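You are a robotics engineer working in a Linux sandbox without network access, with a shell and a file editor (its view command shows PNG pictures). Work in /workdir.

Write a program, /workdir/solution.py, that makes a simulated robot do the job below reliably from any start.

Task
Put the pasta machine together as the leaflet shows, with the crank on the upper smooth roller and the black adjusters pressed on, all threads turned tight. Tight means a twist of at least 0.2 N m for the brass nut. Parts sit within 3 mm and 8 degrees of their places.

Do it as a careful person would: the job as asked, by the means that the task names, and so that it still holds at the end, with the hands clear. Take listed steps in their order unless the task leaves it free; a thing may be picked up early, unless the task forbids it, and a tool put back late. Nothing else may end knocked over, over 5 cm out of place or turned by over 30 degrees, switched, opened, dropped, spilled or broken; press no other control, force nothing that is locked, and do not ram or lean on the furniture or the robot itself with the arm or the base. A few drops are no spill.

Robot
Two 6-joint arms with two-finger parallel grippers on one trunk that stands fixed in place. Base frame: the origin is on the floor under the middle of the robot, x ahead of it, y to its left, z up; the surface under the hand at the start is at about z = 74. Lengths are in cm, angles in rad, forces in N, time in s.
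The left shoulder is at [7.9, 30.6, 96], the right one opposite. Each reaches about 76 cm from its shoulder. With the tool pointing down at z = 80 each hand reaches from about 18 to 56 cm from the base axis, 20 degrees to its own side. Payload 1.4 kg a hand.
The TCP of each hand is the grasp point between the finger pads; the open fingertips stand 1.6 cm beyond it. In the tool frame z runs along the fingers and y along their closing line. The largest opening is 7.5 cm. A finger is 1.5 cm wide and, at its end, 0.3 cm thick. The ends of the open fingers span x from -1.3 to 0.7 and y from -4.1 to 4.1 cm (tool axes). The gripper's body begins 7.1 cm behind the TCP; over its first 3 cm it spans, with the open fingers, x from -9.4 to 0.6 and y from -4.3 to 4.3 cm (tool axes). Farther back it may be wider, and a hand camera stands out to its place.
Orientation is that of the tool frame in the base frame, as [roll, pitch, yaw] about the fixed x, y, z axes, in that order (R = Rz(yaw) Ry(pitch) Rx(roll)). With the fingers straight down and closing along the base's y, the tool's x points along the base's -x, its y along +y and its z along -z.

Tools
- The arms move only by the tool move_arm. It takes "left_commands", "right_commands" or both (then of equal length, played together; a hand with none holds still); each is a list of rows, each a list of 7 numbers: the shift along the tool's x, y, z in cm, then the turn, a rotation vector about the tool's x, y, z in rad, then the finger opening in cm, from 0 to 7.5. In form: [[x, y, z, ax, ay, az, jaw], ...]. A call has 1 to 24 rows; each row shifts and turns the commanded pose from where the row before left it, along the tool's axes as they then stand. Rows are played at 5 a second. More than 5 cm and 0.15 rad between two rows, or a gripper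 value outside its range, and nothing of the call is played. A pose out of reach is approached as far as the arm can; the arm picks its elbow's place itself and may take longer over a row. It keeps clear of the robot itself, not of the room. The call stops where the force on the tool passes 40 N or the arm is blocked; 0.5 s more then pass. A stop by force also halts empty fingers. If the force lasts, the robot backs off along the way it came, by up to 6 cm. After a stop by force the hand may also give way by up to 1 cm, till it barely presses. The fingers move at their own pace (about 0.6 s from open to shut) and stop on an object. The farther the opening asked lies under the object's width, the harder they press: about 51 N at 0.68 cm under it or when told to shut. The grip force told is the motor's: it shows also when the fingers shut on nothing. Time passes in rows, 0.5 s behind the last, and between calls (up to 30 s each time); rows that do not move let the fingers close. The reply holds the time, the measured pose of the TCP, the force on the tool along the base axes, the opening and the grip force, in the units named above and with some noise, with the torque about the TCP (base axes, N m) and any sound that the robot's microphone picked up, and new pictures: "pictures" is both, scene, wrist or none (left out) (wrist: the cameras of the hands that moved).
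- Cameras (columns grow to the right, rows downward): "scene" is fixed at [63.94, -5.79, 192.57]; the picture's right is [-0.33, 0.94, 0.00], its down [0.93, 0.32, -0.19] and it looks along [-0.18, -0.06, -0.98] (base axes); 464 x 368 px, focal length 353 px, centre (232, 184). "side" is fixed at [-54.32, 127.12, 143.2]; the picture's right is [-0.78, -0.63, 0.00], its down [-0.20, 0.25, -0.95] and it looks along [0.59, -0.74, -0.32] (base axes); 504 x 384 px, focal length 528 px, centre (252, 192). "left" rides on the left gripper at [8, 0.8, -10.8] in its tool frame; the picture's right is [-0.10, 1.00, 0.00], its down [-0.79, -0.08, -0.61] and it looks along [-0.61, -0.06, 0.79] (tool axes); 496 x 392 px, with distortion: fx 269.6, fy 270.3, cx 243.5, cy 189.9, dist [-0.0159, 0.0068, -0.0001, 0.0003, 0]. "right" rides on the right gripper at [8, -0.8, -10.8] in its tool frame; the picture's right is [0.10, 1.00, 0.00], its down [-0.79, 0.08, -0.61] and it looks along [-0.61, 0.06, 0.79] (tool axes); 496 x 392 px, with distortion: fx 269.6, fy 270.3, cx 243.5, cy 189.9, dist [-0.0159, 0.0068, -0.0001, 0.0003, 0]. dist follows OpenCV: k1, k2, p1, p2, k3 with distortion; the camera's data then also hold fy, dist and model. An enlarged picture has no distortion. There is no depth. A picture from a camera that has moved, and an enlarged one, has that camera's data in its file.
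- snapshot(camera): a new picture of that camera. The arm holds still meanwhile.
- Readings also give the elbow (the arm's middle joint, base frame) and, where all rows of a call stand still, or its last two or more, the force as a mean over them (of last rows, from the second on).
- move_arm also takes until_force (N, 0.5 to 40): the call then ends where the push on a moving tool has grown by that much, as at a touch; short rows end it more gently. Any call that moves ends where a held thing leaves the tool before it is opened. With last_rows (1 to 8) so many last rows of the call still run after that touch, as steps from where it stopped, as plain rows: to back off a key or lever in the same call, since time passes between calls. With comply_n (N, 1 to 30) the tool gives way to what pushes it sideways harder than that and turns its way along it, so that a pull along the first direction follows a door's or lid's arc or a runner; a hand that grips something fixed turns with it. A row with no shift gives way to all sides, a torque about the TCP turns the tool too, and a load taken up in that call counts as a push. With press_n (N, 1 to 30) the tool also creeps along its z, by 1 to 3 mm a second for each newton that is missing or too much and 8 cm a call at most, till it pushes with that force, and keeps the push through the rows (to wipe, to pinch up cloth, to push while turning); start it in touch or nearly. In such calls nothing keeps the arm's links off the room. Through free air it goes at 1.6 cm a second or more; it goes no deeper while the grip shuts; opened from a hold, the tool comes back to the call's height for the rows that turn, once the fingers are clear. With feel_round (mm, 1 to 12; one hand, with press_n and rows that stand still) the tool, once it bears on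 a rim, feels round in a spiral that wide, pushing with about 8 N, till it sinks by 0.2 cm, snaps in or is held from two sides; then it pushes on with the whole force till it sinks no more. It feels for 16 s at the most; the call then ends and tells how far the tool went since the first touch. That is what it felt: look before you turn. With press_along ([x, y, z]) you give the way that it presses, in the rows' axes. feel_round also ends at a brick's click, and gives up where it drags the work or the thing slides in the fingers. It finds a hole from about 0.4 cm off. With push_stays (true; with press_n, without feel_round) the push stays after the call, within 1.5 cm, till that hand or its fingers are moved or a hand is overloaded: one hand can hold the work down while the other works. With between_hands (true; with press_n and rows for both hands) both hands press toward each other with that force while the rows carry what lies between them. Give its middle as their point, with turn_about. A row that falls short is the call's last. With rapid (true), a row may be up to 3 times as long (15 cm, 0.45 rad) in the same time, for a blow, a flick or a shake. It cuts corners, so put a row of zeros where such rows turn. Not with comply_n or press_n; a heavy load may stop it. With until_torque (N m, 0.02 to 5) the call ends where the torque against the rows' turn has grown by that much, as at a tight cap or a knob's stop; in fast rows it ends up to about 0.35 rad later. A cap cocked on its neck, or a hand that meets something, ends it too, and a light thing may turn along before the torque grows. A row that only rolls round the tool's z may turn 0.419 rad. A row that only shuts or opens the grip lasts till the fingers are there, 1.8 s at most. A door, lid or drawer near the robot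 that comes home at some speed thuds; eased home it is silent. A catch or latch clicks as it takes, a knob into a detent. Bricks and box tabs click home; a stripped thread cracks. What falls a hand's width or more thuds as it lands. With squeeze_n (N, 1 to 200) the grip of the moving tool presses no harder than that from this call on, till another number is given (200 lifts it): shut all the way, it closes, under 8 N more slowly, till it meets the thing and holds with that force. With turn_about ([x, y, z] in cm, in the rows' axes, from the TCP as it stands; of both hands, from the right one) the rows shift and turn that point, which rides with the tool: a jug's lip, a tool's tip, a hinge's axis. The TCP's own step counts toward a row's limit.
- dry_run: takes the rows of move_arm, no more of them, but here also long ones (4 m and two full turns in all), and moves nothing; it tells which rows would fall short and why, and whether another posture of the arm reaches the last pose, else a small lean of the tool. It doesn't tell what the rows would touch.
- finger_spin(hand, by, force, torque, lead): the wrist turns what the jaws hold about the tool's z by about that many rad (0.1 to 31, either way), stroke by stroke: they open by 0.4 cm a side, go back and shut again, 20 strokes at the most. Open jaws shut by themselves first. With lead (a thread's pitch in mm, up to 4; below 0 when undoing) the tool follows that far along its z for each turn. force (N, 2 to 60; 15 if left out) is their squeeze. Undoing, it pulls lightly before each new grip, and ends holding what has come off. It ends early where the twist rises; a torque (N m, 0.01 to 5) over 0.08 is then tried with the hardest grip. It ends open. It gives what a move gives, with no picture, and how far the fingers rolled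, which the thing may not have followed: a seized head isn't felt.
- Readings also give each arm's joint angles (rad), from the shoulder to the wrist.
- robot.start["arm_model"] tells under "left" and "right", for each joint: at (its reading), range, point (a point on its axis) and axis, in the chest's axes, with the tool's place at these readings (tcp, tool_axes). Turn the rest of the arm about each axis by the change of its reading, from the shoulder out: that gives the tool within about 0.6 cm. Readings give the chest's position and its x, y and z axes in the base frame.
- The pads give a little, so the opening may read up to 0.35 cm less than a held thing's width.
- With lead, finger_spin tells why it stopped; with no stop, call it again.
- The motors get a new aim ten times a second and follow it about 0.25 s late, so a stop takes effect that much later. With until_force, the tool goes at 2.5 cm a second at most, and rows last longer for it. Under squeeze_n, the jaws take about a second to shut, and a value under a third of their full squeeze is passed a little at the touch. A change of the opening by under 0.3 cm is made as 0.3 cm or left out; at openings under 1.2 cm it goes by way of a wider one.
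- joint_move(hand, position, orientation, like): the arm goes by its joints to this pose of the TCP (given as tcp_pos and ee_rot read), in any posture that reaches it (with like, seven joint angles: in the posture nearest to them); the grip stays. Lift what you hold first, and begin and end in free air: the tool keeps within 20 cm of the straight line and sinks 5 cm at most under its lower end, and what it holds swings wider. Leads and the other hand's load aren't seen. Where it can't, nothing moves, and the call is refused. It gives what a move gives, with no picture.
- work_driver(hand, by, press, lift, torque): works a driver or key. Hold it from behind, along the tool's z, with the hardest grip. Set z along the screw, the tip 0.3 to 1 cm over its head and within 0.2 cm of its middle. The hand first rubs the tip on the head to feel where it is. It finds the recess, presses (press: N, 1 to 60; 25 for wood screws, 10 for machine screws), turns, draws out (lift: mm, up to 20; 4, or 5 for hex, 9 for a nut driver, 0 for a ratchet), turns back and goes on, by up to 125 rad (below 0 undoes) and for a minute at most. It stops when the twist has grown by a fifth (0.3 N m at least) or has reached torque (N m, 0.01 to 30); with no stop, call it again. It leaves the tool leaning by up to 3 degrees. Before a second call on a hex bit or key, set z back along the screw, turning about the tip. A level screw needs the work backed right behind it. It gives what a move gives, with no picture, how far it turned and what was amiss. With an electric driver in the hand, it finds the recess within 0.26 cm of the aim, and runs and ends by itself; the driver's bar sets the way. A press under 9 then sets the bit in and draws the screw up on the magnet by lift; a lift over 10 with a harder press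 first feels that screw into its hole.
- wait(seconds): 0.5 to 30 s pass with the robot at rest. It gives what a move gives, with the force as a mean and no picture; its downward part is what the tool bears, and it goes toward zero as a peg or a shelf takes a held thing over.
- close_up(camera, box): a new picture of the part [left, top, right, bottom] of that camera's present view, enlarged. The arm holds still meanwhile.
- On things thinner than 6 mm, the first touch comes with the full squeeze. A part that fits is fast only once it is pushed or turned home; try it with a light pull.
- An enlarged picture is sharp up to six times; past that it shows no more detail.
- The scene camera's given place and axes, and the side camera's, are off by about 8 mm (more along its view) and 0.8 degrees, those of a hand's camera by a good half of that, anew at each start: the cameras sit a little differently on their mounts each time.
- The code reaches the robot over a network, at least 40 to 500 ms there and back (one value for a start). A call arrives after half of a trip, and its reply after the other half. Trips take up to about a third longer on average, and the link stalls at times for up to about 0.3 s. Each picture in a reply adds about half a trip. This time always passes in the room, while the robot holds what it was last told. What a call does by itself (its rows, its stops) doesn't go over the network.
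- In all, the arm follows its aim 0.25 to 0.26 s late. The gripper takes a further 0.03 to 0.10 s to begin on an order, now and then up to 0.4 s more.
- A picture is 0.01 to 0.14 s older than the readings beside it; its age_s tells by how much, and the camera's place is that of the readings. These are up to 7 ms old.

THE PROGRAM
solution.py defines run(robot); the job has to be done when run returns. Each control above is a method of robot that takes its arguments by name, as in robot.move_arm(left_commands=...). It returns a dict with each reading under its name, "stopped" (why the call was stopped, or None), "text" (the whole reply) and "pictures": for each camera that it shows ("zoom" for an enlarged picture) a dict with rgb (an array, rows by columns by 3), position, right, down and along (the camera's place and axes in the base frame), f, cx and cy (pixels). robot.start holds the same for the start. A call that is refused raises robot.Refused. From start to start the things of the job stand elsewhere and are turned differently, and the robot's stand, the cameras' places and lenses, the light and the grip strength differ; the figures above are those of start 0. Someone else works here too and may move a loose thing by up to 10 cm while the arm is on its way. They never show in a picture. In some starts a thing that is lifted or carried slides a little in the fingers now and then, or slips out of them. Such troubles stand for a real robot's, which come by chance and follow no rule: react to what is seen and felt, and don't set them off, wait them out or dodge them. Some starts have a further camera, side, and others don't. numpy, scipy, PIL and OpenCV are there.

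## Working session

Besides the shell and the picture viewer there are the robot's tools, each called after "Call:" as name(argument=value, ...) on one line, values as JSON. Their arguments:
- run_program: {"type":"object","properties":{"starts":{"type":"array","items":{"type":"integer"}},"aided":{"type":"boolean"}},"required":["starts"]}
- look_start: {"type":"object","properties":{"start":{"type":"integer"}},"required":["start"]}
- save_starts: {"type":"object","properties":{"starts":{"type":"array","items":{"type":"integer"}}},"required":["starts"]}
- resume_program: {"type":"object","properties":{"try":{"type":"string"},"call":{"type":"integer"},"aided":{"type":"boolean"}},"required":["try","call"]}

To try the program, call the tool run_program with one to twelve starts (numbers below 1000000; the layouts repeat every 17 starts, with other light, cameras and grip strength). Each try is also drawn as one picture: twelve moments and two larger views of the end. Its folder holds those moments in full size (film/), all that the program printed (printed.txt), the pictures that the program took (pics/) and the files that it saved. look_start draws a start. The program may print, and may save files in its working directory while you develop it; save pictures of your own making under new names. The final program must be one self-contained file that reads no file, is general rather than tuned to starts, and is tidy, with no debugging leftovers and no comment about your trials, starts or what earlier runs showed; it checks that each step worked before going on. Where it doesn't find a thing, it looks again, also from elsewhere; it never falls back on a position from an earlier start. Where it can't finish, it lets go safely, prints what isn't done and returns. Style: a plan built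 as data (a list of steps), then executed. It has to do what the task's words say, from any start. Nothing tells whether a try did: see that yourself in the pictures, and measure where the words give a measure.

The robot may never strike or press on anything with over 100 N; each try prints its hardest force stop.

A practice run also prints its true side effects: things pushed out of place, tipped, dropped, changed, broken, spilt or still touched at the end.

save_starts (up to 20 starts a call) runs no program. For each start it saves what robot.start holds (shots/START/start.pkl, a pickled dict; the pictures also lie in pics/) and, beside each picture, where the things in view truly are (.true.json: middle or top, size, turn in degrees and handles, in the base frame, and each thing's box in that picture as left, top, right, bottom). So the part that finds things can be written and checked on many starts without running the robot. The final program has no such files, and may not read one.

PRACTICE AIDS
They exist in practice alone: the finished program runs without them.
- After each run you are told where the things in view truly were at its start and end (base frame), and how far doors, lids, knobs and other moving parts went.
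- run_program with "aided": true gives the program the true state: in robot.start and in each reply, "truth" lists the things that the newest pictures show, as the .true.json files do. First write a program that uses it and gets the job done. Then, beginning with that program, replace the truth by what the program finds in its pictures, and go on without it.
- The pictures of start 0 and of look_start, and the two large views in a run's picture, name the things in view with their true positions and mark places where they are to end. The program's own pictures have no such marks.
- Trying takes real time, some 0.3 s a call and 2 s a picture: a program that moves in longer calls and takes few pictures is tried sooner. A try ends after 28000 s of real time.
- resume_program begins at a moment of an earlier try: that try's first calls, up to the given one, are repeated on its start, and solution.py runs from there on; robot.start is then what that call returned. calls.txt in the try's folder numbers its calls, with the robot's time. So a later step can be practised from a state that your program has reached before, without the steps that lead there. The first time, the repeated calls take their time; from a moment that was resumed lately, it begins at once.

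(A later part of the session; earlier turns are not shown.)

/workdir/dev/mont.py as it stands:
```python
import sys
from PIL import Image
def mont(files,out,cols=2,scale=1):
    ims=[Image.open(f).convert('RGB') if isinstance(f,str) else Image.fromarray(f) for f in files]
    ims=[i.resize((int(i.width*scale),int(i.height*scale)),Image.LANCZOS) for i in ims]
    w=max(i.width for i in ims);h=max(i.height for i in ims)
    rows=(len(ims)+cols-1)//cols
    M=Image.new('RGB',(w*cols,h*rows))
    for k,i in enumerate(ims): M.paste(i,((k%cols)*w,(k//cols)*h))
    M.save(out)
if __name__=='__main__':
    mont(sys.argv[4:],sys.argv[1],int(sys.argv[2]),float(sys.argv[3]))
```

```bash
cd /workdir; grep -v "survey\|CHECK" runs/041_start52/log.txt | sed -n '/STEP fit the side frame at the crank end/,$p' | cut -c1-190 | head -48
```

```text
c304 p147 t558 STEP fit the side frame at the crank end
c307 p148 t567 rivals [(np.float64(0.76), np.float64(0.79), 0.0, 0)]
c307 p148 t567 thing side frame score 0.83 [ 0.15 -0.09  0.05] turn 1.9 [ 54.63 -14.11  79.58]
c307 p148 t567 pick right side frame off 0.17 1.9 room 2.95 margin 1.03
c312 p149 t576 held side frame support 0.72 seen 182 [ 0.17 -0.11  0.01] [-0.95  0.63 -1.  ] width 1.39
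c314 p150 t581 sight right support 0.49 seen 148 strain 5.4 [-0.11 -0.06 -0.08] [-0.08  0.3   0.14]
c314 p150 t581 held side frame support 0.67 seen 190 [ 0.12 -0.01  0.14] [-0.02 -1.43 -0.07] width 1.39
c314 p150 t581 approach room [0.17 2.95] [1.07 0.64] [-0.16  0.03 13.27] [1.79 0.16 0.47]
c315 p150 t585   move [12.3 10.6] [0. 0. 0.] 0.0 -> [-0.03  0.08 12.33] [ 0.9   0.53 -0.06] [-3.4, 0.1, 11.5]
c316 p151 t585 sight right support 0.77 seen 128 strain 0.8 [-0.02 -0.01 -0.03] [-0.02  0.11  0.  ]
c316 p151 t585 held side frame support 0.69 seen 191 [-0.   -0.04 -0.18] [ 0.05 -0.01  0.88] width 1.39
c316 p151 t585   in touch [ 0.01  0.23 12.17] [ 0.83  0.94 -0.83]
c317 p151 t587   move 13.0 [-0.01 -0.15  0.  ] -0.0 -> [ 0.15  0.15 13.17] [ 0.27  0.09 -0.56] [-2.1, -2.2, -4.0]
c318 p151 t590   move [12.3 10.6] [-0.01 -0.15  0.  ] -0.0 -> [ 0.1  -0.08 12.18] [ 0.47 -0.19  1.01] [-3.1, -0.9, 11.0]
c319 p152 t590 sight right support 0.72 seen 208 strain 0.4 [-0.01 -0.01 -0.01] [-0.02  0.04 -0.03]
c319 p152 t590 held side frame support 0.68 seen 193 [-0.02  0.02 -0.15] [-0.13 -0.07  0.1 ] width 1.39
c319 p152 t590   in touch [ 0.09 -0.   12.15] [ 0.52 -0.03  0.98]
c320 p152 t592   move 13.0 [-0.07 -0.15  0.  ] 0.0 -> [ 0.05 -0.13 12.95] [ 0.09 -0.    0.04] [-1.5, -2.3, -4.3]
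c321 p152 t596   move [12.3 10.6] [-0.07 -0.15  0.  ] 0.0 -> [-0.09 -0.16 12.18] [ 0.71  0.24 -0.12] [-2.1, -0.9, 11.1]
c322 p153 t596 sight right support 0.69 seen 168 strain 0.3 [-0.   -0.01 -0.01] [-0.02  0.02 -0.03]
c322 p153 t596 held side frame support 0.63 seen 194 [-0.09 -0.09 -0.1 ] [ 0.38 -0.29 -0.45] width 1.39
c322 p153 t596   in touch [-0.    0.03 12.14] [ 0.98 -0.33  0.04]
c323 p153 t598   move 13.0 [-0.02 -0.09  0.  ] 0.0 -> [ 0.17 -0.14 12.93] [ 0.13 -0.35  0.07] [-1.3, -2.3, -4.6]
c324 p153 t601   move [12.3 10.6] [-0.02 -0.09  0.  ] 0.0 -> [-0.01 -0.2  12.1 ] [0.11 0.08 0.15] [-3.0, 0.9, 11.9]
c325 p154 t601 sight right support 0.67 seen 179 strain 0.1 [-0.01  0.    0.  ] [0.01 0.02 0.  ]
c325 p154 t601 held side frame support 0.65 seen 192 [-0.04 -0.03 -0.07] [ 0.12 -0.16 -0.1 ] width 1.39
c325 p154 t601   in touch [ 0.01 -0.13 12.08] [ 0.25 -0.07  0.17]
c326 p154 t604   move 13.0 [-0.15 -0.05  0.  ] -0.0 -> [-0.08 -0.15 12.97] [-0.15 -0.06 -0.07] [-2.4, -0.8, -3.9]
c327 p154 t606   move [12.3 10.6] [-0.15 -0.05  0.  ] -0.0 -> [-0.16 -0.06 12.1 ] [ 0.4  -0.07  1.11] [-2.3, -0.2, 11.5]
c328 p154 t608   move 13.0 [ 0.1  -0.09  0.  ] 0.0 -> [ 0.09 -0.17 12.87] [ 0.03 -0.07  0.31] [0.2, -0.7, -4.5]
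c329 p154 t611   move [12.3 10.6] [ 0.1  -0.09  0.  ] 0.0 -> [ 0.13 -0.07 12.09] [ 0.35  0.35 -0.03] [-1.8, 0.1, 10.8]
c330 p154 t613   move 13.0 [-0.06  0.17  0.  ] -0.0 -> [-0.12  0.17 13.06] [-0.02 -0.07  0.15] [-2.1, -1.7, -3.5]
c331 p154 t616   move [12.3 10.6] [-0.06  0.17  0.  ] -0.0 -> [-0.08  0.14 12.06] [0.36 0.39 0.13] [-3.8, -0.4, 10.8]
c332 p155 t616 sight right support 0.69 seen 165 strain 0.5 [-0.02  0.    0.  ] [0.02 0.03 0.02]
c332 p155 t616 held side frame support 0.63 seen 192 [-0.02  0.   -0.05] [-0.03 -0.11 -0.07] width 1.39
c332 p155 t616   in touch [-0.09  0.18 12.06] [0.46 0.39 0.21]
c333 p155 t618   move 13.0 [-0.07 -0.2   0.  ] -0.0 -> [ 0.08 -0.27 12.9 ] [-0.35 -0.13 -0.38] [-1.2, -1.7, -4.4]
c334 p155 t621   move [12.3 10.6] [-0.07 -0.2   0.  ] -0.0 -> [-0.1  -0.17 12.14] [ 1.07 -0.32  1.04] [-2.6, 0.5, 10.2]
c335 p155 t623   move 13.0 [0.2  0.05 0.  ] 0.0 -> [ 0.24 -0.02 13.04] [ 0.12 -0.17  0.43] [-2.1, -1.4, -3.9]
c336 p155 t626   move [12.3 10.6] [0.2  0.05 0.  ] 0.0 -> [ 0.29  0.06 12.08] [ 0.2   0.22 -0.27] [-3.2, 0.9, 11.5]
c337 p155 t628   move 13.0 [-0.23  0.09  0.  ] -0.0 -> [-0.22 -0.12 12.91] [-0.16 -0.04  0.12] [-1.9, -2.4, -3.6]
c338 p155 t631   move [12.3 10.6] [-0.23  0.09  0.  ] -0.0 -> [-0.15  0.26 12.08] [ 0.55 -0.01  0.58] [-2.7, 1.5, 11.7]
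c339 p156 t631 sight right support 0.68 seen 176 strain 0.8 [-0.02  0.01  0.  ] [0.03 0.03 0.03]
c339 p156 t631 held side frame support 0.63 seen 194 [-0.02 -0.01 -0.06] [ 0.02 -0.02 -0.03] width 1.39
c339 p156 t631   in touch [-0.15  0.3  12.06] [ 0.56 -0.02  0.6 ]
c340 p156 t633   move 13.0 [ 0.02 -0.4   0.  ] 0.0 -> [ 0.03 -0.47 13.08] [-0.09 -0.01 -0.14] [0.8, -0.3, -3.8]
c341 p156 t636   move [12.3 10.6] [ 0.02 -0.4   0.  ] 0.0 -> [ 0.08 -0.28 12.08] [0.48 0.03 0.73] [-3.0, 0.5, 11.1]
c342 p156 t638   move 13.0 [0.   0.15 0.  ] 0.0 -> [ 0.12  0.12 12.92] [-0.04 -0.31  0.07] [-1.1, -2.0, -5.0]
```

```bash
cd /workdir; grep -v "survey\|CHECK" runs/041_start52/log.txt | sed -n '/STEP fit the side frame at the crank end/,$p' | grep -v "move 13.0\|held side" | cut -c1-150 | sed -n '38,$p' | awk 'NR>14' | head -34; echo; grep -v "survey\|CHECK" runs/041_start54/log.txt | sed -n '/STEP fit the side frame at the guard end/,$p' | grep -v "move 13.0" | cut -c1-150 | head -22; ls runs/041_start54/ov | sed -n '20,36p' | grep jpg | tr '\n' ' '
```

```text
c374 p161 t707 sight right support 0.71 seen 174 strain 0.6 [ 0.01 -0.01 -0.01] [-0.01  0.   -0.05]
c374 p161 t707   in touch [ 0.16  0.47 12.  ] [0.35 0.08 0.77]
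c376 p161 t712   move [12.3 10.6] [-0.32 -0.05  0.  ] -0.0 -> [-0.35 -0.17 12.02] [ 0.26  0.58 -0.03] [-3.2, -0.1, 10.9]
c378 p161 t717   move [12.3 10.6] [ 0.36 -0.09  0.  ] 0.0 -> [ 0.4  -0.13 12.03] [0.42 0.28 0.32] [-3.0, 0.6, 11.8]
c380 p161 t722   move [12.3 10.6] [-0.16  0.51  0.  ] -0.0 -> [-0.09  0.53 12.01] [ 0.37 -0.03  0.59] [-3.2, 0.5, 11.2]
c381 p162 t722 sight right support 0.72 seen 169 strain 1.1 [-0.02  0.01 -0.  ] [0.01 0.04 0.04]
c381 p162 t722   in touch [-0.1   0.51 12.  ] [ 0.31 -0.01  0.59]
c383 p162 t728   move [12.3 10.6] [-0.17 -0.44  0.  ] -0.0 -> [-1.05  0.29 10.83] [ 1.5   1.59 -0.2 ] [0.7, 1.6, -1.6]
c384 p162 t730   move 7.332751541145997 [0. 0. 0.] 0.0 -> [-1.26  0.1   7.52] [0.4  2.15 0.18] [-0.4, 1.3, -0.8]
c385 p162 t732   move 4.019678312874659 [0. 0. 0.] 0.0 -> [-1.39  0.2   5.42] [0.77 2.39 0.38] [-4.2, 2.6, 10.2]
c386 p162 t735   move 1.9223914189948497 [0. 0. 0.] 0.0 -> [-1.43  0.27  5.36] [1.62 2.67 1.12] [-8.2, 0.7, 19.9]
c387 p162 t738   move [2.86] [-0.72  0.13  0.  ] 0.0 -> [-1.34  0.36  5.4 ] [1.08 1.52 0.5 ] [-7.2, -1.8, 7.4]
c388 p162 t741   move [5.9 2.9] [-0.58  0.33  0.  ] 0.0 -> [-1.69  1.61  4.11] [ 2.36  2.31 -0.12] [0.6, 0.4, 0.9]
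c389 p162 t743   move 1.3199999999999998 [0. 0. 0.] 0.0 -> [-2.31  2.6   3.38] [ 4.96  4.23 -0.79] [2.2, -0.1, 4.7]
c390 p162 t745   move 1.3199999999999998 [0. 0. 0.] 0.0 -> [-2.39  2.64  3.37] [ 4.99  4.37 -0.66] [2.6, 2.4, 5.2]
c391 p162 t748   move [0.87] [-1.19  1.32  0.  ] 0.0 -> [-2.8   2.8   2.36] [ 2.96  2.82 -0.17] [-0.7, -0.8, 0.2]
c392 p162 t750   move 1.3199999999999998 [0. 0. 0.] 0.0 -> [-3.02  1.18  2.69] [2.72 5.18 0.06] [3.5, 4.2, -1.0]
c393 p162 t753   move [0.19] [-1.51  0.59  0.  ] 0.0 -> [-3.15  1.3   1.24] [1.36 2.84 0.28] [-1.5, -0.2, 0.4]
c394 p162 t757   move [ 0.92 -0.78] [0. 0. 0.] 0.0 -> [-3.68  1.14  1.26] [2.88 6.23 0.82] [-1.6, 3.9, 4.2]
c395 p163 t757 sight right support 0.58 seen 230 strain 0.3 [-0.01  0.01 -0.02] [-0.    0.04  0.02]
c395 p163 t757   in touch [-3.73  1.17  1.27] [2.91 6.32 0.93]
c396 p163 t760   move 1.7734494099874685 [0. 0. 0.] -0.0 -> [-2.9   0.55  2.32] [1.44 4.66 1.1 ] [0.4, 5.8, -5.2]
c397 p163 t762   move 1.3199999999999998 [0. 0. 0.] 0.0 -> [-2.84  0.45  2.2 ] [1.28 4.47 1.19] [-2.1, 6.0, 4.5]
c398 p163 t765   move [-0.3] [-1.42  0.22  0.  ] 0.0 -> [-3.31  0.44  0.63] [1.01 2.94 0.84] [-1.4, -0.5, 0.0]
c399 p163 t768   move [-0.9] [0. 0. 0.] -0.0 -> [-3.98  0.89  0.68] [2.92 6.19 1.4 ] [0.6, 7.7, 0.5]
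c400 p164 t768 sight right support 0.49 seen 239 strain 0.1 [-0.   -0.01 -0.  ] [-0.  0. -0.]
c400 p164 t768   in touch [-3.93  0.95  0.66] [2.95 6.2  1.07]
c401 p164 t771   move 1.37 [0. 0. 0.] 0.0 -> [-2.92  0.26  1.86] [1.16 4.53 1.17] [-0.8, 6.0, -4.9]
c402 p164 t775   move [ 0.92 -1.02] [0. 0. 0.] 0.0 -> [-3.69  0.78  0.92] [2.32 5.91 1.35] [-2.6, 5.4, 3.5]
c403 p165 t775 sight right support 0.54 seen 241 strain 0.1 [-0.    0.   -0.01] [-0.02  0.02  0.02]
c403 p165 t775   in touch [-3.68  1.14  0.82] [1.61 5.86 1.4 ]
c404 p165 t778   move 1.37 [0.04 0.08 0.  ] 0.4 -> [-3.14  0.73  1.85] [1.34 5.49 1.51] [2.9, 7.4, -3.5]
c405 p165 t782   move [ 0.92 -1.14] [0.04 0.08 0.  ] 0.4 -> [-3.76  1.25  0.86] [2.8  6.31 1.57] [-2.5, 4.8, 3.0]
c406 p166 t782 sight right support 0.55 seen 242 strain 0.0 [-0.  0. -0.] [-0.    0.01  0.01]

c129 p53 t267 STEP fit the side frame at the guard end
c132 p54 t297 rivals [(np.float64(0.79), np.float64(0.83), 0.0, 0)]
c132 p54 t297 thing side frame score 0.84 [ 0.6  -0.83 -0.03] turn 2.7 [ 59.69 -19.19  79.43]
c132 p54 t297 pick right side frame off 1.11 2.7 room 2.09 margin 0.79
c140 p55 t310 held side frame support 0.88 seen 205 [-0.11 -0.02 -0.07] [-0.17  0.32  0.47] width 1.39
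c142 p56 t314 held side frame support 0.86 seen 204 [-0.01 -0.    0.02] [-0.03  0.14  0.1 ] width 1.39
c144 p56 t320 put side frame [-0.17 -0.17  0.05]
c150 p57 t334 rivals [(np.float64(0.78), np.float64(1.0), 0.0, 0)]
c150 p57 t334 thing side frame score 0.78 [ 0.11 -0.18 -0.06] turn 2.5 [ 45.45 -12.32  78.8 ]
c150 p57 t334 pick left side frame off 0.32 2.5 room 2.87 margin 0.67
c156 p58 t345 held side frame support 0.69 seen 73 [ 0.2   0.01 -0.23] [-0.23  0.55  1.08] width 1.39
c158 p59 t353 held side frame support 0.81 seen 72 [-0.03 -0.   -0.07] [-0.13  1.04  0.15] width 1.39
c160 p59 t358 put side frame [-0.08  0.08 -0.3 ]
c165 p60 t367 rivals [(np.float64(0.6), np.float64(0.6), 0.0, 0)]
c165 p60 t367 thing side frame score 0.72 [-0.04 -0.02  0.48] turn 2.2 [54.38 21.06 79.34]
c165 p60 t367 pick left side frame off 0.49 2.2 room 2.95 margin 0.51
c172 p61 t380 held side frame support 0.79 seen 204 [ 0.09  0.05 -0.2 ] [ 0.12 -0.8   0.75] width 1.39
c174 p62 t385 sight left support 0.65 seen 376 strain 1.0 [-0.02  0.01  0.07] [-0.08 -0.01  0.05]
c174 p62 t385 held side frame support 0.79 seen 216 [-0.07  0.01  0.02] [-0.14 -0.2  -0.17] width 1.39
c174 p62 t385 approach room [0.24 2.95] [0.75 0.32] [ 0.08 -0.13 13.2 ] [-0.01  0.21 -0.05]
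c175 p62 t389   move [12.3 10.6] [0. 0. 0.] 0.0 -> [ 0.06 -0.21 12.56] [ 1.  -0.6 -0.2] [2.0, -2.1, 4.7]
c176 p63 t389 sight left support 0.63 seen 402 strain 0.3 [-0.01  0.02  0.02] [-0.    0.01  0.05]
0045_machine.jpg 0048_machine.jpg 0050_machine.jpg 0052_crank.jpg 0057_held.jpg 0059_held.jpg 0067_slide_block.jpg 0072_held.jpg 
```

```bash
cd /workdir; grep -v "survey\|CHECK" runs/041_start54/log.txt | sed -n '/^c175 /,$p' | grep -v "move 13\.\|sight" | cut -c1-150 | head -24; python3 dev/mont.py /tmp/m.png 2 1.0 runs/041_start52/ov/0322_machine.jpg runs/041_start52/ov/0322_held.jpg runs/041_start54/ov/0176_machine.jpg runs/041_start54/ov/0176_held.jpg
```

```text
c175 p62 t389   move [12.3 10.6] [0. 0. 0.] 0.0 -> [ 0.06 -0.21 12.56] [ 1.  -0.6 -0.2] [2.0, -2.1, 4.7]
c176 p63 t389 held side frame support 0.77 seen 219 [-0.02  0.01 -0.  ] [-0.04 -0.08 -0.03] width 1.39
c176 p63 t389   in touch [ 0.02 -0.2  12.57] [ 1.05 -0.56 -0.12]
c178 p63 t395   move [12.3 10.6] [-0.01  0.13  0.  ] -0.0 -> [ 0.   -0.13 12.59] [ 1.08 -0.5  -0.22] [2.1, -0.4, 4.1]
c179 p64 t395 held side frame support 0.78 seen 216 [-0.01  0.   -0.01] [-0.02 -0.06  0.01] width 1.39
c179 p64 t395   in touch [-0.02 -0.12 12.6 ] [ 1.15 -0.49 -0.18]
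c181 p64 t401   move [12.3 10.6] [-0.    0.21  0.  ] 0.0 -> [ 0.03  0.07 12.58] [ 1.01 -0.44  0.02] [1.6, -0.3, 3.9]
c182 p65 t401 held side frame support 0.78 seen 219 [ 0.01 -0.   -0.01] [0.01 0.02 0.01] width 1.39
c182 p65 t401   in touch [ 0.02  0.05 12.59] [ 0.98 -0.46  0.04]
c184 p65 t406   move [12.3 10.6] [0.03 0.24 0.  ] 0.0 -> [-0.05  0.08 12.58] [ 1.17 -0.34 -0.33] [2.5, -0.4, 3.8]
c185 p66 t406 held side frame support 0.78 seen 219 [ 0.    0.   -0.03] [-0.   -0.01  0.01] width 1.39
c185 p66 t406   in touch [-0.05  0.07 12.6 ] [ 1.17 -0.37 -0.32]
c187 p66 t411   move [12.3 10.6] [-0.06  0.15  0.  ] -0.0 -> [-0.19 -0.29 12.62] [ 0.84 -0.16 -0.11] [1.5, -0.9, 3.6]
c189 p66 t416   move [12.3 10.6] [0.21 0.27 0.  ] 0.0 -> [-0.04 -0.01 12.61] [ 0.73 -0.25 -0.  ] [1.6, 0.7, 4.6]
c191 p66 t421   move [12.3 10.6] [0.16 0.47 0.  ] -0.0 -> [ 0.03  0.16 12.58] [ 1.03 -0.23 -0.15] [1.8, -0.3, 4.6]
c192 p67 t421 held side frame support 0.77 seen 221 [ 0.   -0.   -0.03] [ 0.   -0.01  0.04] width 1.39
c192 p67 t421   in touch [ 0.03  0.16 12.61] [ 1.04 -0.24 -0.17]
c194 p67 t427   move [12.3 10.6] [0.07 0.14 0.  ] -0.0 -> [ 0.   -0.15 12.6 ] [ 1.04 -0.4   0.08] [0.5, 0.5, 4.1]
c196 p67 t432   move [12.3 10.6] [0.27 0.37 0.  ] 0.0 -> [ 0.07  0.14 12.63] [ 1.02 -0.21  0.19] [1.9, 0.0, 3.7]
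c198 p67 t437   move [12.3 10.6] [-0.02  0.34  0.  ] -0.0 -> [-0.08 -0.04 12.6 ] [ 0.67 -0.38 -0.33] [1.5, -1.8, 4.8]
c199 p68 t437 held side frame support 0.78 seen 220 [ 0.   -0.   -0.02] [0.03 0.   0.02] width 1.39
c199 p68 t437   in touch [-0.08 -0.05 12.62] [ 0.67 -0.41 -0.34]
c201 p68 t443   move [12.3 10.6] [0.19 0.12 0.  ] 0.0 -> [ 0.02  0.07 12.62] [ 1.28 -0.44  0.11] [2.1, -1.0, 3.4]
c203 p68 t448   move [12.3 10.6] [0.21 0.4  0.  ] 0.0 -> [ 0.06  0.07 12.63] [ 1.07 -0.23 -0.17] [1.3, -0.2, 3.9]
```

View /tmp/m.png

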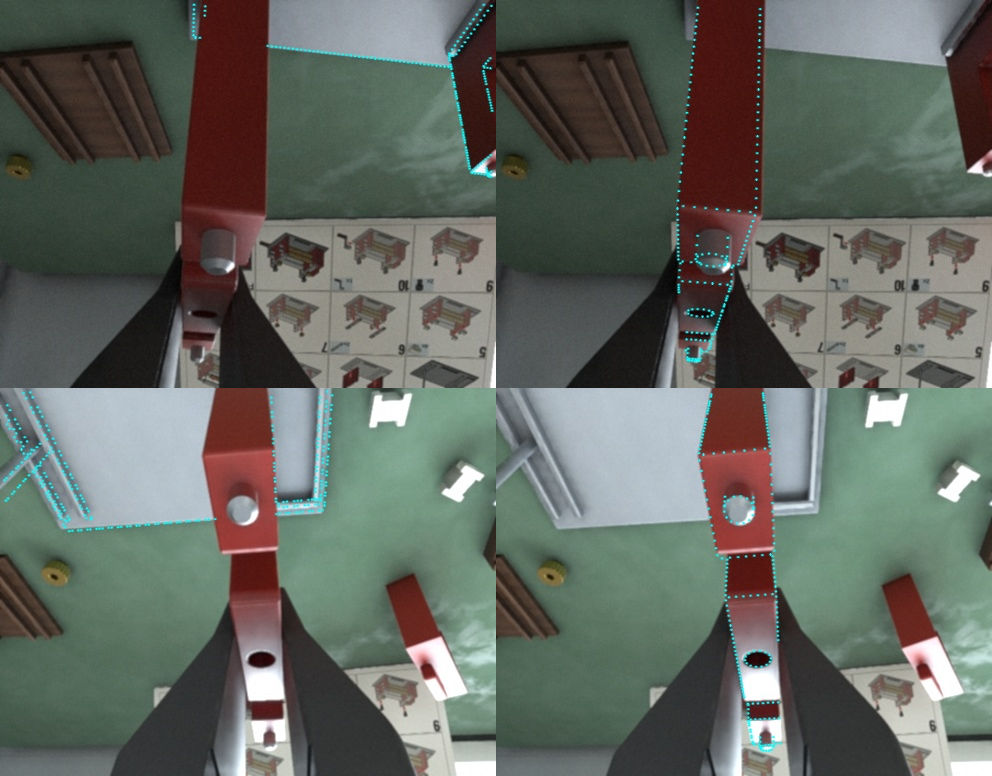

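```bash
cd /workdir; grep -E "sight|slide|berth|STEP" runs/041_start54/log.txt | grep -v "block" | cut -c1-150 | head -32; cat src/h_calib.py
```

```text
c0 p0 t0 STEP find the parts
c19 p15 t10 sight None support 0.79 seen 887 strain 2.9 [ 0.69  1.77 -1.92] [-1.12  0.26  0.02]
c19 p15 t10 STEP learn the errors of the arms
c22 p16 t38 sight left support 0.62 seen 771 strain 9.3 [ 0.58 -0.57  0.03] [2.69 0.33 4.12]
c24 p17 t43 sight left support 0.59 seen 887 strain 0.5 [0.2  0.23 0.12] [-0.15  0.11 -0.19]
c27 p18 t52 sight left support 0.74 seen 701 strain 27.2 [-0.25 -0.5  -0.07] [-1.51  1.83 -0.19]
c29 p19 t56 sight left support 0.57 seen 770 strain 8.0 [ 0.12 -0.19 -0.1 ] [0.82 0.68 0.11]
c32 p20 t64 sight left support 0.40 seen 831 strain 1.2 [0.03 0.11 0.01] [-0.17  0.01 -0.14]
c32 p20 t64 sight left support 0.64 seen 821 strain 11.0 [0.41 0.57 0.38] [-0.8  -0.27 -0.36]
c35 p21 t73 sight left support 0.53 seen 853 strain 4.5 [-0.2  -0.04 -0.08] [0.15 0.23 0.03]
c38 p22 t83 sight right support 0.52 seen 732 strain 2.3 [0.38 0.42 0.4 ] [ 0.58 -1.21  2.61]
c40 p23 t89 sight right support 0.71 seen 626 strain 6.1 [ 0.1   0.46 -0.3 ] [ 0.08  0.22 -0.1 ]
c43 p24 t97 sight right support 0.62 seen 810 strain 0.9 [-0.07  0.15 -0.03] [-0.26  0.02 -0.09]
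c45 p25 t100 sight right support 0.55 seen 731 strain 2.3 [-0.13 -0.11 -0.18] [-0.18 -0.05 -0.03]
c48 p26 t109 sight right support 0.52 seen 861 strain 1.1 [ 0.01 -0.02  0.01] [-0.1   0.13 -0.16]
c50 p27 t112 sight right support 0.51 seen 668 strain 3.0 [0.01 0.06 0.06] [ 0.16 -0.13  0.09]
c50 p27 t112 STEP bring the base within reach
c50 p27 t112 berth [43.    1.5  73.73] -90.0
c96 p37 t222 sight left support 0.42 seen 696 strain 4.9 [ 0.01 -0.17 -0.01] [-0.12  0.08 -0.27]
c96 p37 t222 sight left support 0.53 seen 644 strain 9.0 [0.39 0.19 0.33] [-0.64 -0.83  0.  ]
c99 p38 t231 sight right support 0.46 seen 818 strain 1.4 [-0.25 -0.01 -0.03] [ 0.02  0.04 -0.19]
c99 p38 t231 sight right support 0.53 seen 817 strain 7.2 [-0.27  0.25 -0.32] [-0.67  0.58 -0.17]
c104 p38 t244 slide [43.23  1.75 73.75] -92.87099650068492 [[5.3, -0.9, -3.4], [2.9, 3.2, -0.1]]
c129 p53 t267 sight None support 0.85 seen 873 strain 6.4 [-0.1  -1.31 -0.05] [-0.05 -0.05 -0.31]
c129 p53 t267 STEP gather the far parts
c129 p53 t267 STEP fit the side frame at the guard end
c174 p62 t385 sight left support 0.65 seen 376 strain 1.0 [-0.02  0.01  0.07] [-0.08 -0.01  0.05]
c176 p63 t389 sight left support 0.63 seen 402 strain 0.3 [-0.01  0.02  0.02] [-0.    0.01  0.05]
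c179 p64 t395 sight left support 0.60 seen 396 strain 0.6 [0.   0.01 0.02] [-0.01 -0.01  0.06]
c182 p65 t401 sight left support 0.63 seen 392 strain 0.4 [-0.01  0.01  0.02] [-0.01  0.01  0.04]
c185 p66 t406 sight left support 0.63 seen 380 strain 0.7 [-0.01 -0.    0.02] [-0.05  0.    0.03]
c192 p67 t421 sight left support 0.63 seen 392 strain 0.9 [-0.   -0.01  0.02] [-0.05 -0.02  0.03]
# ---------------------------------------------------------------- what the readings get wrong

STIFFNESS = np.array([80.0, 80.0, 80.0, 12.0, 10.0, 10.0])
PLAY_TORQUE = np.array([0.25, 0.25, 0.25, 0.08, 0.08, 0.08])


def skew(v):
    return np.cross(np.eye(3), v)


class Calibration:
    """Kalman filter for the machine's pose, the cameras' mounts and each joint's offset, play and flex."""

    SCENE, MACHINE = slice(0, 6), slice(6, 12)
    TERMS = ("offset", "mount", "play", "flex", "drift")
    DRIFT = np.array([0.8, 1.0, 1.0, 1.5, 1.5, 1.5]) * 1e-3

    def __init__(self, level):
        self.machine = shift(z=level)
        self.x = np.zeros(12 + 12 * len(self.TERMS))
        sd = np.zeros(len(self.x))
        sd[self.SCENE] = (0.8, 0.8, 1.6, DEG, DEG, DEG)
        sd[self.MACHINE] = (3, 3, 0.3, 0.05 * DEG, 0.05 * DEG, 6 * DEG)
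        self.at = {(hand, term): slice(12 + 6 * (len(self.TERMS) * i + k), 18 + 6 * (len(self.TERMS) * i + k))
                   for i, hand in enumerate(HANDS) for k, term in enumerate(self.TERMS)}
        for hand in HANDS:
            sd[self.at[hand, "offset"]] = 0.025
            sd[self.at[hand, "mount"]] = (0.35, 0.35, 0.45, 0.4 * DEG, 0.4 * DEG, 0.4 * DEG)
            self.x[self.at[hand, "play"]] = np.array([2.5, 1.5, 1.0, 1.0, 2.0, 1.0]) * 1e-3
            sd[self.at[hand, "play"]] = 1.2e-3
            self.x[self.at[hand, "flex"]] = np.array([0.4, 0.7, 0.5, 3.0, 1.5, 1.5]) * 1e-3
            sd[self.at[hand, "flex"]] = np.array([0.3, 0.3, 0.3, 1.5, 1.5, 1.5]) * 1e-3
            sd[self.at[hand, "drift"]] = self.DRIFT
        self.P = np.diag(sd ** 2)
        self.posture = dict.fromkeys(HANDS, np.zeros(6))

    @property
    def level(self):
        return self.machine[2, 3]

    def error(self, hand, torque):
        """True joint angles less the read ones."""
        term = lambda name: self.x[self.at[hand, name]]
        return term("offset") + term("drift") - term("play") * np.tanh(torque / PLAY_TORQUE) - term("flex") * torque

    def mount(self, hand, stated):
        return nudge(stated, self.x[self.at[hand, "mount"]])

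    def scene(self, stated):
        return nudge(stated, self.x[self.SCENE])

    def loosen(self, sideways, degrees):
        """The machine may have moved on the table."""
        self.P[self.MACHINE, self.MACHINE] += spread((sideways, sideways, 0), (0, 0, degrees))

    def unsettle(self, hand):
        """The arm's errors in this posture may be larger than usual, or the machine may have been nudged."""
        at = self.at[hand, "drift"]
        self.P[at, at] += np.diag((3 * self.DRIFT) ** 2)
        self.loosen(0.4, 1.5)

    def move_on(self, hand, q):
        """Errors that belong to one posture fade as the arm leaves it."""
        keep = math.exp(-np.linalg.norm(q - self.posture[hand]) / 0.8)
        at = self.at[hand, "drift"]
        self.x[at] *= keep
        self.P[at] *= keep
        self.P[:, at] *= keep
        self.P[at, at] += np.diag((1 - keep ** 2) * self.DRIFT ** 2)
        self.posture[hand] = q

    def against_machine(self, camera):
        H = np.zeros((6, len(self.x)))
        H[:, self.MACHINE] = -np.eye(6)
        H[:3, 9:12] = skew(camera[:3, 3] - self.machine[:3, 3])
        return H

    def scene_rows(self, camera):
        """How the camera's pose against the machine depends on the state, and the noise on it."""
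        H = self.against_machine(camera)
        H[:, self.SCENE] = np.eye(6)
        return H, spread(0.03, 0.01)

    def hand_rows(self, hand, kin, q, torque, camera):
        H, J = self.against_machine(camera), kin.jacobian(q, camera[:3, 3])
        H[:, self.at[hand, "offset"]] = H[:, self.at[hand, "drift"]] = J
        H[:, self.at[hand, "play"]] = -J * np.tanh(torque / PLAY_TORQUE)
        H[:, self.at[hand, "flex"]] = -J * torque
        H[:, self.at[hand, "mount"]] = np.kron(np.eye(2), kin.forward(q)[:3, :3])
        return H, J @ J.T * 0.4e-3 ** 2 + spread(0.012, 0.04)

    def expect(self, rows):
        H, noise = rows
        return H @ self.P @ H.T + noise

    def doubt(self, arm):
        """How far off, in cm, the machine may lie from where the arm's camera expects it."""
        S = self.expect(self.hand_rows(arm.hand, arm.kin, arm.q, arm.torque, arm.camera))
        A = np.hstack([-np.eye(3), skew(self.machine[:3, 3] - arm.camera[:3, 3])])
        return math.sqrt(np.linalg.eigvalsh(A @ S @ A.T).max())

    def absorb(self, rows, camera):
        """Takes in the result of a fit whose camera started from expect(rows)."""
        S = self.expect(rows)
        K = np.linalg.solve(S, rows[0] @ self.P).T
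        self.x += K @ camera.offset
        self.P -= K @ (S - camera.cov) @ K.T
        self.P = (self.P + self.P.T) / 2
        self.machine = nudge(self.machine, self.x[self.MACHINE])
        self.x[self.MACHINE] = 0
```

```bash
cd /workdir; o=runs/041_start54/ov; python3 dev/mont.py /tmp/m.png 2 1.1 $o/0022_machine.jpg $o/0027_machine.jpg $o/0035_machine.jpg $o/0045_machine.jpg; for r in runs/041_* runs/039_*; do echo -n "$r: "; sed -n '/STEP learn/,/STEP bring/p' $r/log.txt | grep sight | awk '{printf "%s/%.0f ", $7, $11}'; echo; done
```

```text
runs/041_start52: 0.83/2 0.89/2 0.84/4 0.82/0 0.81/2 0.77/3 0.84/4 0.56/3 0.64/3 0.62/5 0.56/6 0.77/9 
runs/041_start53: 0.75/4 0.84/7 0.79/5 0.72/11 0.80/16 0.77/6 0.90/1 0.75/5 0.79/3 0.80/1 0.82/2 0.77/3 
runs/041_start54: 0.62/9 0.59/0 0.74/27 0.57/8 0.40/1 0.64/11 0.53/4 0.52/2 0.71/6 0.62/1 0.55/2 0.52/1 0.51/3 
runs/041_start55: 0.89/0 0.75/2 0.74/6 0.48/2 0.82/5 0.50/5 0.81/1 0.83/0 0.85/0 0.85/5 0.78/8 0.83/2 0.82/4 
runs/041_start56: 0.85/7 0.84/7 0.80/7 0.74/2 0.81/0 0.80/0 0.85/2 0.81/1 0.76/4 0.78/2 0.84/0 0.77/1 
runs/041_start57: 0.81/3 0.72/5 0.79/2 0.77/3 0.79/4 0.79/1 0.68/2 0.65/3 0.69/2 0.61/4 0.63/4 0.60/1 
runs/039_start42: 0.86/1 0.87/6 0.77/7 0.86/1 0.79/1 0.84/1 0.69/2 0.67/6 0.78/38 0.57/13 0.78/6 0.69/3 0.58/6 
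runs/039_start45: 0.84/6 0.85/2 0.83/1 0.77/0 0.79/2 0.86/1 0.76/8 0.80/11 0.85/6 0.64/0 0.63/0 0.67/1 
runs/039_start46: 0.83/4 0.83/1 0.83/4 0.86/1 0.80/2 0.85/2 0.81/6 0.80/15 0.65/2 0.47/5 0.82/2 0.82/15 0.81/4 
runs/039_start47: 0.65/6 0.83/7 0.74/20 0.42/2 0.77/6 0.89/5 0.72/14 0.72/6 0.62/7 0.57/5 0.67/2 0.59/2 0.73/9 
runs/039_start48: 0.82/5 0.87/3 0.77/2 0.82/1 0.84/1 0.79/6 0.68/2 0.80/6 0.83/15 0.59/4 0.69/8 0.58/4 
runs/039_start51: 0.89/7 0.83/17 0.82/3 0.77/0 0.82/1 0.78/2 0.89/8 0.74/5 0.77/4 0.82/1 0.75/0 0.86/2 
```

View /tmp/m.png

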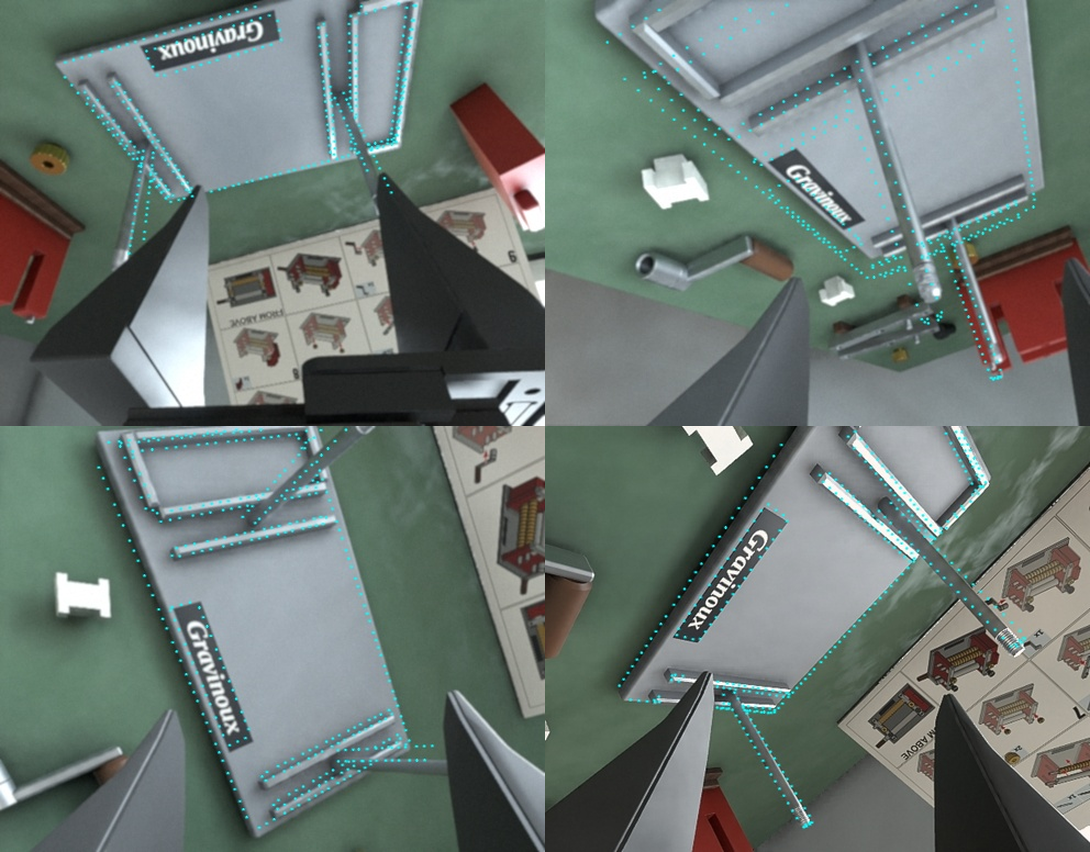

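```bash
cd /workdir; sed -n '1,20p;44,85p;103,270p' src/e_view.py
```

```text
# ---------------------------------------------------------------- pictures and edge matching

def camera_pose(picture):
    axes = np.array([picture["right"], picture["down"], picture["along"]], float).T
    return pose(picture["position"], Rotation.from_matrix(axes).as_matrix())


def nudge(T, step, centre=None):
    """The pose turned by step[3:] about a centre and shifted by step[:3], both along the outer axes."""
    centre = T[:3, 3] if centre is None else centre
    R = rot(step[3:])
    return pose(centre + R @ (T[:3, 3] - centre) + step[:3], R @ T[:3, :3])


def offset_of(T, reference, centre=None):
    """The step that nudges the reference into T."""
    centre = reference[:3, 3] if centre is None else centre
    return np.concatenate([apply(T @ inv(reference), centre) - centre, rotvec(T[:3, :3] @ reference[:3, :3].T)])



    def crop(self, point, radius, most=math.inf):
        """The part of the picture round a point, shrunk to at most `most` pixels per cm."""
        scale, middle = self.scale(point), self.project(point)
        low = np.clip(np.round(middle - radius * scale), 0, self.size - 16).astype(int)
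        high = np.clip(np.round(middle + radius * scale), low + 16, self.size).astype(int)
        part = copy.copy(self)
        part.size = np.maximum(np.round((high - low) * min(1.0, most / scale)), 8).astype(int)
        factor = part.size / (high - low)
        cut = lambda image: cv2.resize(image[low[1]:high[1], low[0]:high[0]], tuple(part.size), interpolation=cv2.INTER_AREA)
        part.rgb, part.maps = cut(self.rgb), {}
        part.paints = None if self.paints is None else np.array([cut(layer) for layer in self.paints])
        part.f, part.c = self.f * factor, (self.c - low + 0.5) * factor - 0.5
        return part

    def project(self, points):
        local = (np.asarray(points, float) - self.T[:3, 3]) @ self.T[:3, :3]
        return local[..., :2] / np.maximum(local[..., 2:], 0.5) * self.f + self.c

    def inside(self, pixels, border=3):
        return ((pixels > border) & (pixels < self.size - 1 - border)).all(-1)

    def rays(self, pixels):
        flat = (np.asarray(pixels, float) - self.c) / self.f
        return np.concatenate([flat, np.ones_like(flat[..., :1])], -1) @ self.T[:3, :3].T

    def on_level(self, pixels, z):
        rays = self.rays(pixels)
        return self.T[:3, 3] + rays * ((z - self.T[2, 3]) / rays[..., 2:])

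    def scale(self, point):
        """Pixels per cm at a point."""
        return self.f[0] / max(1.0, (point - self.T[:3, 3]) @ self.T[:3, 2])

    def mask(self, placed):
        out = np.zeros(self.size[::-1], np.uint8)
        for shape, T in placed:
            for hull in shape.hulls:
                pixels = np.clip(self.project(apply(T, hull)), -2000, 2000)
                cv2.fillConvexPoly(out, cv2.convexHull(np.round(pixels * 8).astype(np.int32)), 1, cv2.LINE_8, 3)
        return out > 0


    def edge_profile(self, pixels, normals, reach):
        """Edge strength across each point at whole-pixel steps from -reach to reach."""
        steps = np.arange(-reach - 1, reach + 2)
        along = normals[:, ::-1] * (1, -1)
        line = pixels[:, None] + steps[None, :, None] * normals[:, None]
        side = [cv2.remap(self.tones, (line + k * along[:, None]).astype(np.float32), None, cv2.INTER_LINEAR,
                          borderMode=cv2.BORDER_REPLICATE) for k in (-1.5, 0, 1.5)]
        mean = sum(side) / 3
        across = np.linalg.norm(mean[:, 2:] - mean[:, :-2], axis=2) / 2
        lengthwise = np.linalg.norm(side[2] - side[0], axis=2)[:, 1:-1] / 3
        return np.maximum(across - 0.8 * lengthwise, 0)

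    def match(self, pixels, normals, reach):
        """For each point the offset to the likeliest edge across it, and how clear that edge is (0..1)."""
        strength = self.edge_profile(pixels, normals, reach + 1)
        before, here, after = strength[:, :-2], strength[:, 1:-1], strength[:, 2:]
        place = np.arange(-reach, reach + 1) + np.clip(0.5 * (before - after) / np.minimum(before - 2 * here + after, -1e-6), -0.5, 0.5)
        clear = np.maximum(here - 0.008, 0) * (here >= before) * (here > after)
        clear = clear / (clear + 0.035)
        best = np.argmax(clear * np.exp(-1.5 * (place / reach) ** 2), 1)
        rows = np.arange(len(pixels))
        return place[rows, best], clear[rows, best]

    def response(self, blur):
        """Per edge direction, how near each pixel is to a clear edge of that direction."""
        if "raw" not in self.maps:
            gx, gy = (cv2.Sobel(self.tones, cv2.CV_32F, *d, ksize=3) / 8 for d in ((1, 0), (0, 1)))
            xx, yy, xy = (gx * gx).sum(2), (gy * gy).sum(2), (gx * gy).sum(2)
            angle = 0.5 * np.arctan2(2 * xy, xx - yy)
            size = np.sqrt(np.hypot(xx - yy, 2 * xy))
            size = np.maximum(size - 0.008, 0) * (size > 0.6 * cv2.dilate(size, np.ones((3, 3))))
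            size = size / (size + 0.035)
            self.maps["raw"] = [(size * np.maximum(np.cos(2 * (angle - k * math.pi / self.BINS)), 0) ** 3).astype(np.float32)
                                for k in range(self.BINS)]
        if blur not in self.maps:
            disc = cv2.getStructuringElement(cv2.MORPH_ELLIPSE, (2 * blur - 1, 2 * blur - 1))
            self.maps[blur] = np.stack([cv2.GaussianBlur(cv2.dilate(m, disc), (0, 0), 0.5 * blur) for m in self.maps["raw"]])
        return self.maps[blur]

    def bins(self, normals):
        return np.round(np.arctan2(normals[:, 1], normals[:, 0]) * self.BINS / math.pi).astype(int) % self.BINS

    def slide(self, pixels, normals, reach, blur):
        """Mean edge response of a point set for every shift within reach: the shifts and their scores."""
        steps = np.arange(-(reach // blur), reach // blur + 1) * blur
        x, y = (np.clip(np.round(pixels[:, k]).astype(int)[:, None] + steps, 0, self.size[k] - 1) for k in (0, 1))
        score = self.response(blur)[self.bins(normals)[:, None, None], y[:, :, None], x[:, None, :]].mean(0)
        return np.stack(np.meshgrid(steps, steps), -1).reshape(-1, 2), score.ravel()


class Unknown:
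    """A pose to be estimated: its prior mean and information about a centre, and the present estimate."""

    def __init__(self, T, cov, centre=None):
        self.prior, self.T = T, T
        self.centre = T[:3, 3].copy() if centre is None else np.array(centre, float)
        self.cov = np.array(cov, float)
        self.info = np.linalg.inv(self.cov)

    @property
    def offset(self):
        return offset_of(self.T, self.prior, self.centre)

    @property
    def strain(self):
        return self.offset @ self.info @ self.offset

    @property
    def pivot(self):
        return apply(self.T @ inv(self.prior), self.centre)


def spread(shifts, turns, R=None):
    """Covariance from standard deviations in cm and degrees along the axes R."""
    cov = np.diag(np.concatenate([np.broadcast_to(shifts, 3), np.broadcast_to(turns, 3) * DEG]) ** 2)
    if R is None:
        return cov
    axes = np.kron(np.eye(2), R[:3, :3])
    return axes @ cov @ axes.T


class Body:
    """A shape in a fit. Its pose is an Unknown (or fixed), possibly given relative to a carrier Unknown."""

    def __init__(self, shape, where, carrier=None, matched=True):
        self.shape, self.where, self.carrier, self.matched = shape, where, carrier, matched
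        self.support, self.seen = 0.0, 0

    @property
    def T(self):
        own = self.where.T if isinstance(self.where, Unknown) else self.where
        return own if self.carrier is None else self.carrier.T @ own


def edge_rows(view, camera, body, edges, reach, columns):
    """Residuals (pixels), clearness and Jacobian of one body's edge points in one view."""
    T = body.T
    points = apply(T, edges[:, :3])
    pixels, normals = view.normals(points, edges[:, 3:] @ T[:3, :3].T)
    residual, clear = view.match(pixels, normals, reach)
    local = (points - view.T[:3, 3]) @ view.T[:3, :3]
    g = normals * view.f / local[:, 2:]
    g = np.hstack([g, -(g * local[:, :2]).sum(1, keepdims=True) / local[:, 2:]]) @ view.T[:3, :3].T
    J = np.zeros((len(points), 6 * len(columns)))

    def add(unknown, gradient, at):
        if unknown in columns:
            k = 6 * columns.index(unknown)
            J[:, k:k + 6] += np.hstack([gradient, np.cross(at - unknown.pivot, gradient)])

    add(camera, -g, points)
    add(body.carrier, g, points)
    outer = np.eye(4) if body.carrier is None else body.carrier.T
    if isinstance(body.where, Unknown):
        add(body.where, g @ outer[:3, :3], apply(inv(outer), points))
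    return residual, clear * view.inside(pixels, 1), J


def fit(views, bodies, reaches=(8, 5, 3, 3, 2)):
    """Moves the unknown poses till the bodies' edges lie on the pictures' edges.

    views holds (view, camera): camera is the Unknown that carries the view, or None for a known one."""
    columns = []
    for unknown in [c for _, c in views] + [b.where for b in bodies] + [b.carrier for b in bodies]:
        if isinstance(unknown, Unknown) and unknown not in columns:
            columns.append(unknown)
    mounts = [None if camera is None else inv(camera.T) @ view.T for view, camera in views]
    prior = np.zeros((6 * len(columns),) * 2)
    for k, unknown in enumerate(columns):
        prior[6 * k:6 * k + 6, 6 * k:6 * k + 6] = unknown.info
    H, pairs = prior, []
    for turn_number, reach in enumerate(reaches):
        if turn_number % 2 == 0:
            blockers = Solids((b.shape, b.T) for b in bodies)
            pairs = [(v, c, b, v.visible(b.shape, b.T, blockers)) for v, c in views for b in bodies if b.matched]
            pairs = [p for p in pairs if len(p[3])]
        if not pairs:
            break
        rows = [edge_rows(v, c, b, e, reach, columns) for v, c, b, e in pairs]
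        residual, clear, J = (np.concatenate(part) for part in zip(*rows))
        noise = np.concatenate([np.full(len(e), 1.5 + 0.06 * v.scale(apply(b.T, b.shape.centre))) for v, _, b, e in pairs])
        offsets = np.concatenate([unknown.offset for unknown in columns])
        step = np.zeros(len(offsets))
        for width in (1.0, 0.6, 0.4):
            weight = clear / (1 + ((residual - J @ step) / max(0.8, width * reach * 0.6)) ** 2) ** 2 / noise ** 2
            H = prior + J.T @ (J * weight[:, None])
            step = np.linalg.solve(H, J.T @ (weight * residual) - prior @ offsets)
        for k, unknown in enumerate(columns):
            unknown.T = nudge(unknown.T, step[6 * k:6 * k + 6], unknown.pivot)
        for (view, camera), mount in zip(views, mounts):
            if camera is not None:
                view.T = camera.T @ mount
    cov = np.linalg.inv(H)
    for k, unknown in enumerate(columns):
        unknown.cov = cov[6 * k:6 * k + 6, 6 * k:6 * k + 6]
    for body in bodies:
        agree = []
        for view, camera, b, edges in pairs:
            if b is body:
                width = 1.0 + 0.025 * view.scale(apply(b.T, b.shape.centre))
                residual, clear, _ = edge_rows(view, camera, b, edges, math.ceil(1.5 * width), [])
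                agree.append(np.minimum(1, 2 * clear) * np.exp(-0.5 * (residual / width) ** 2))
        body.seen = sum(map(len, agree))
        body.support = float(np.concatenate(agree).mean()) if agree else 0.0
    return columns, cov
```

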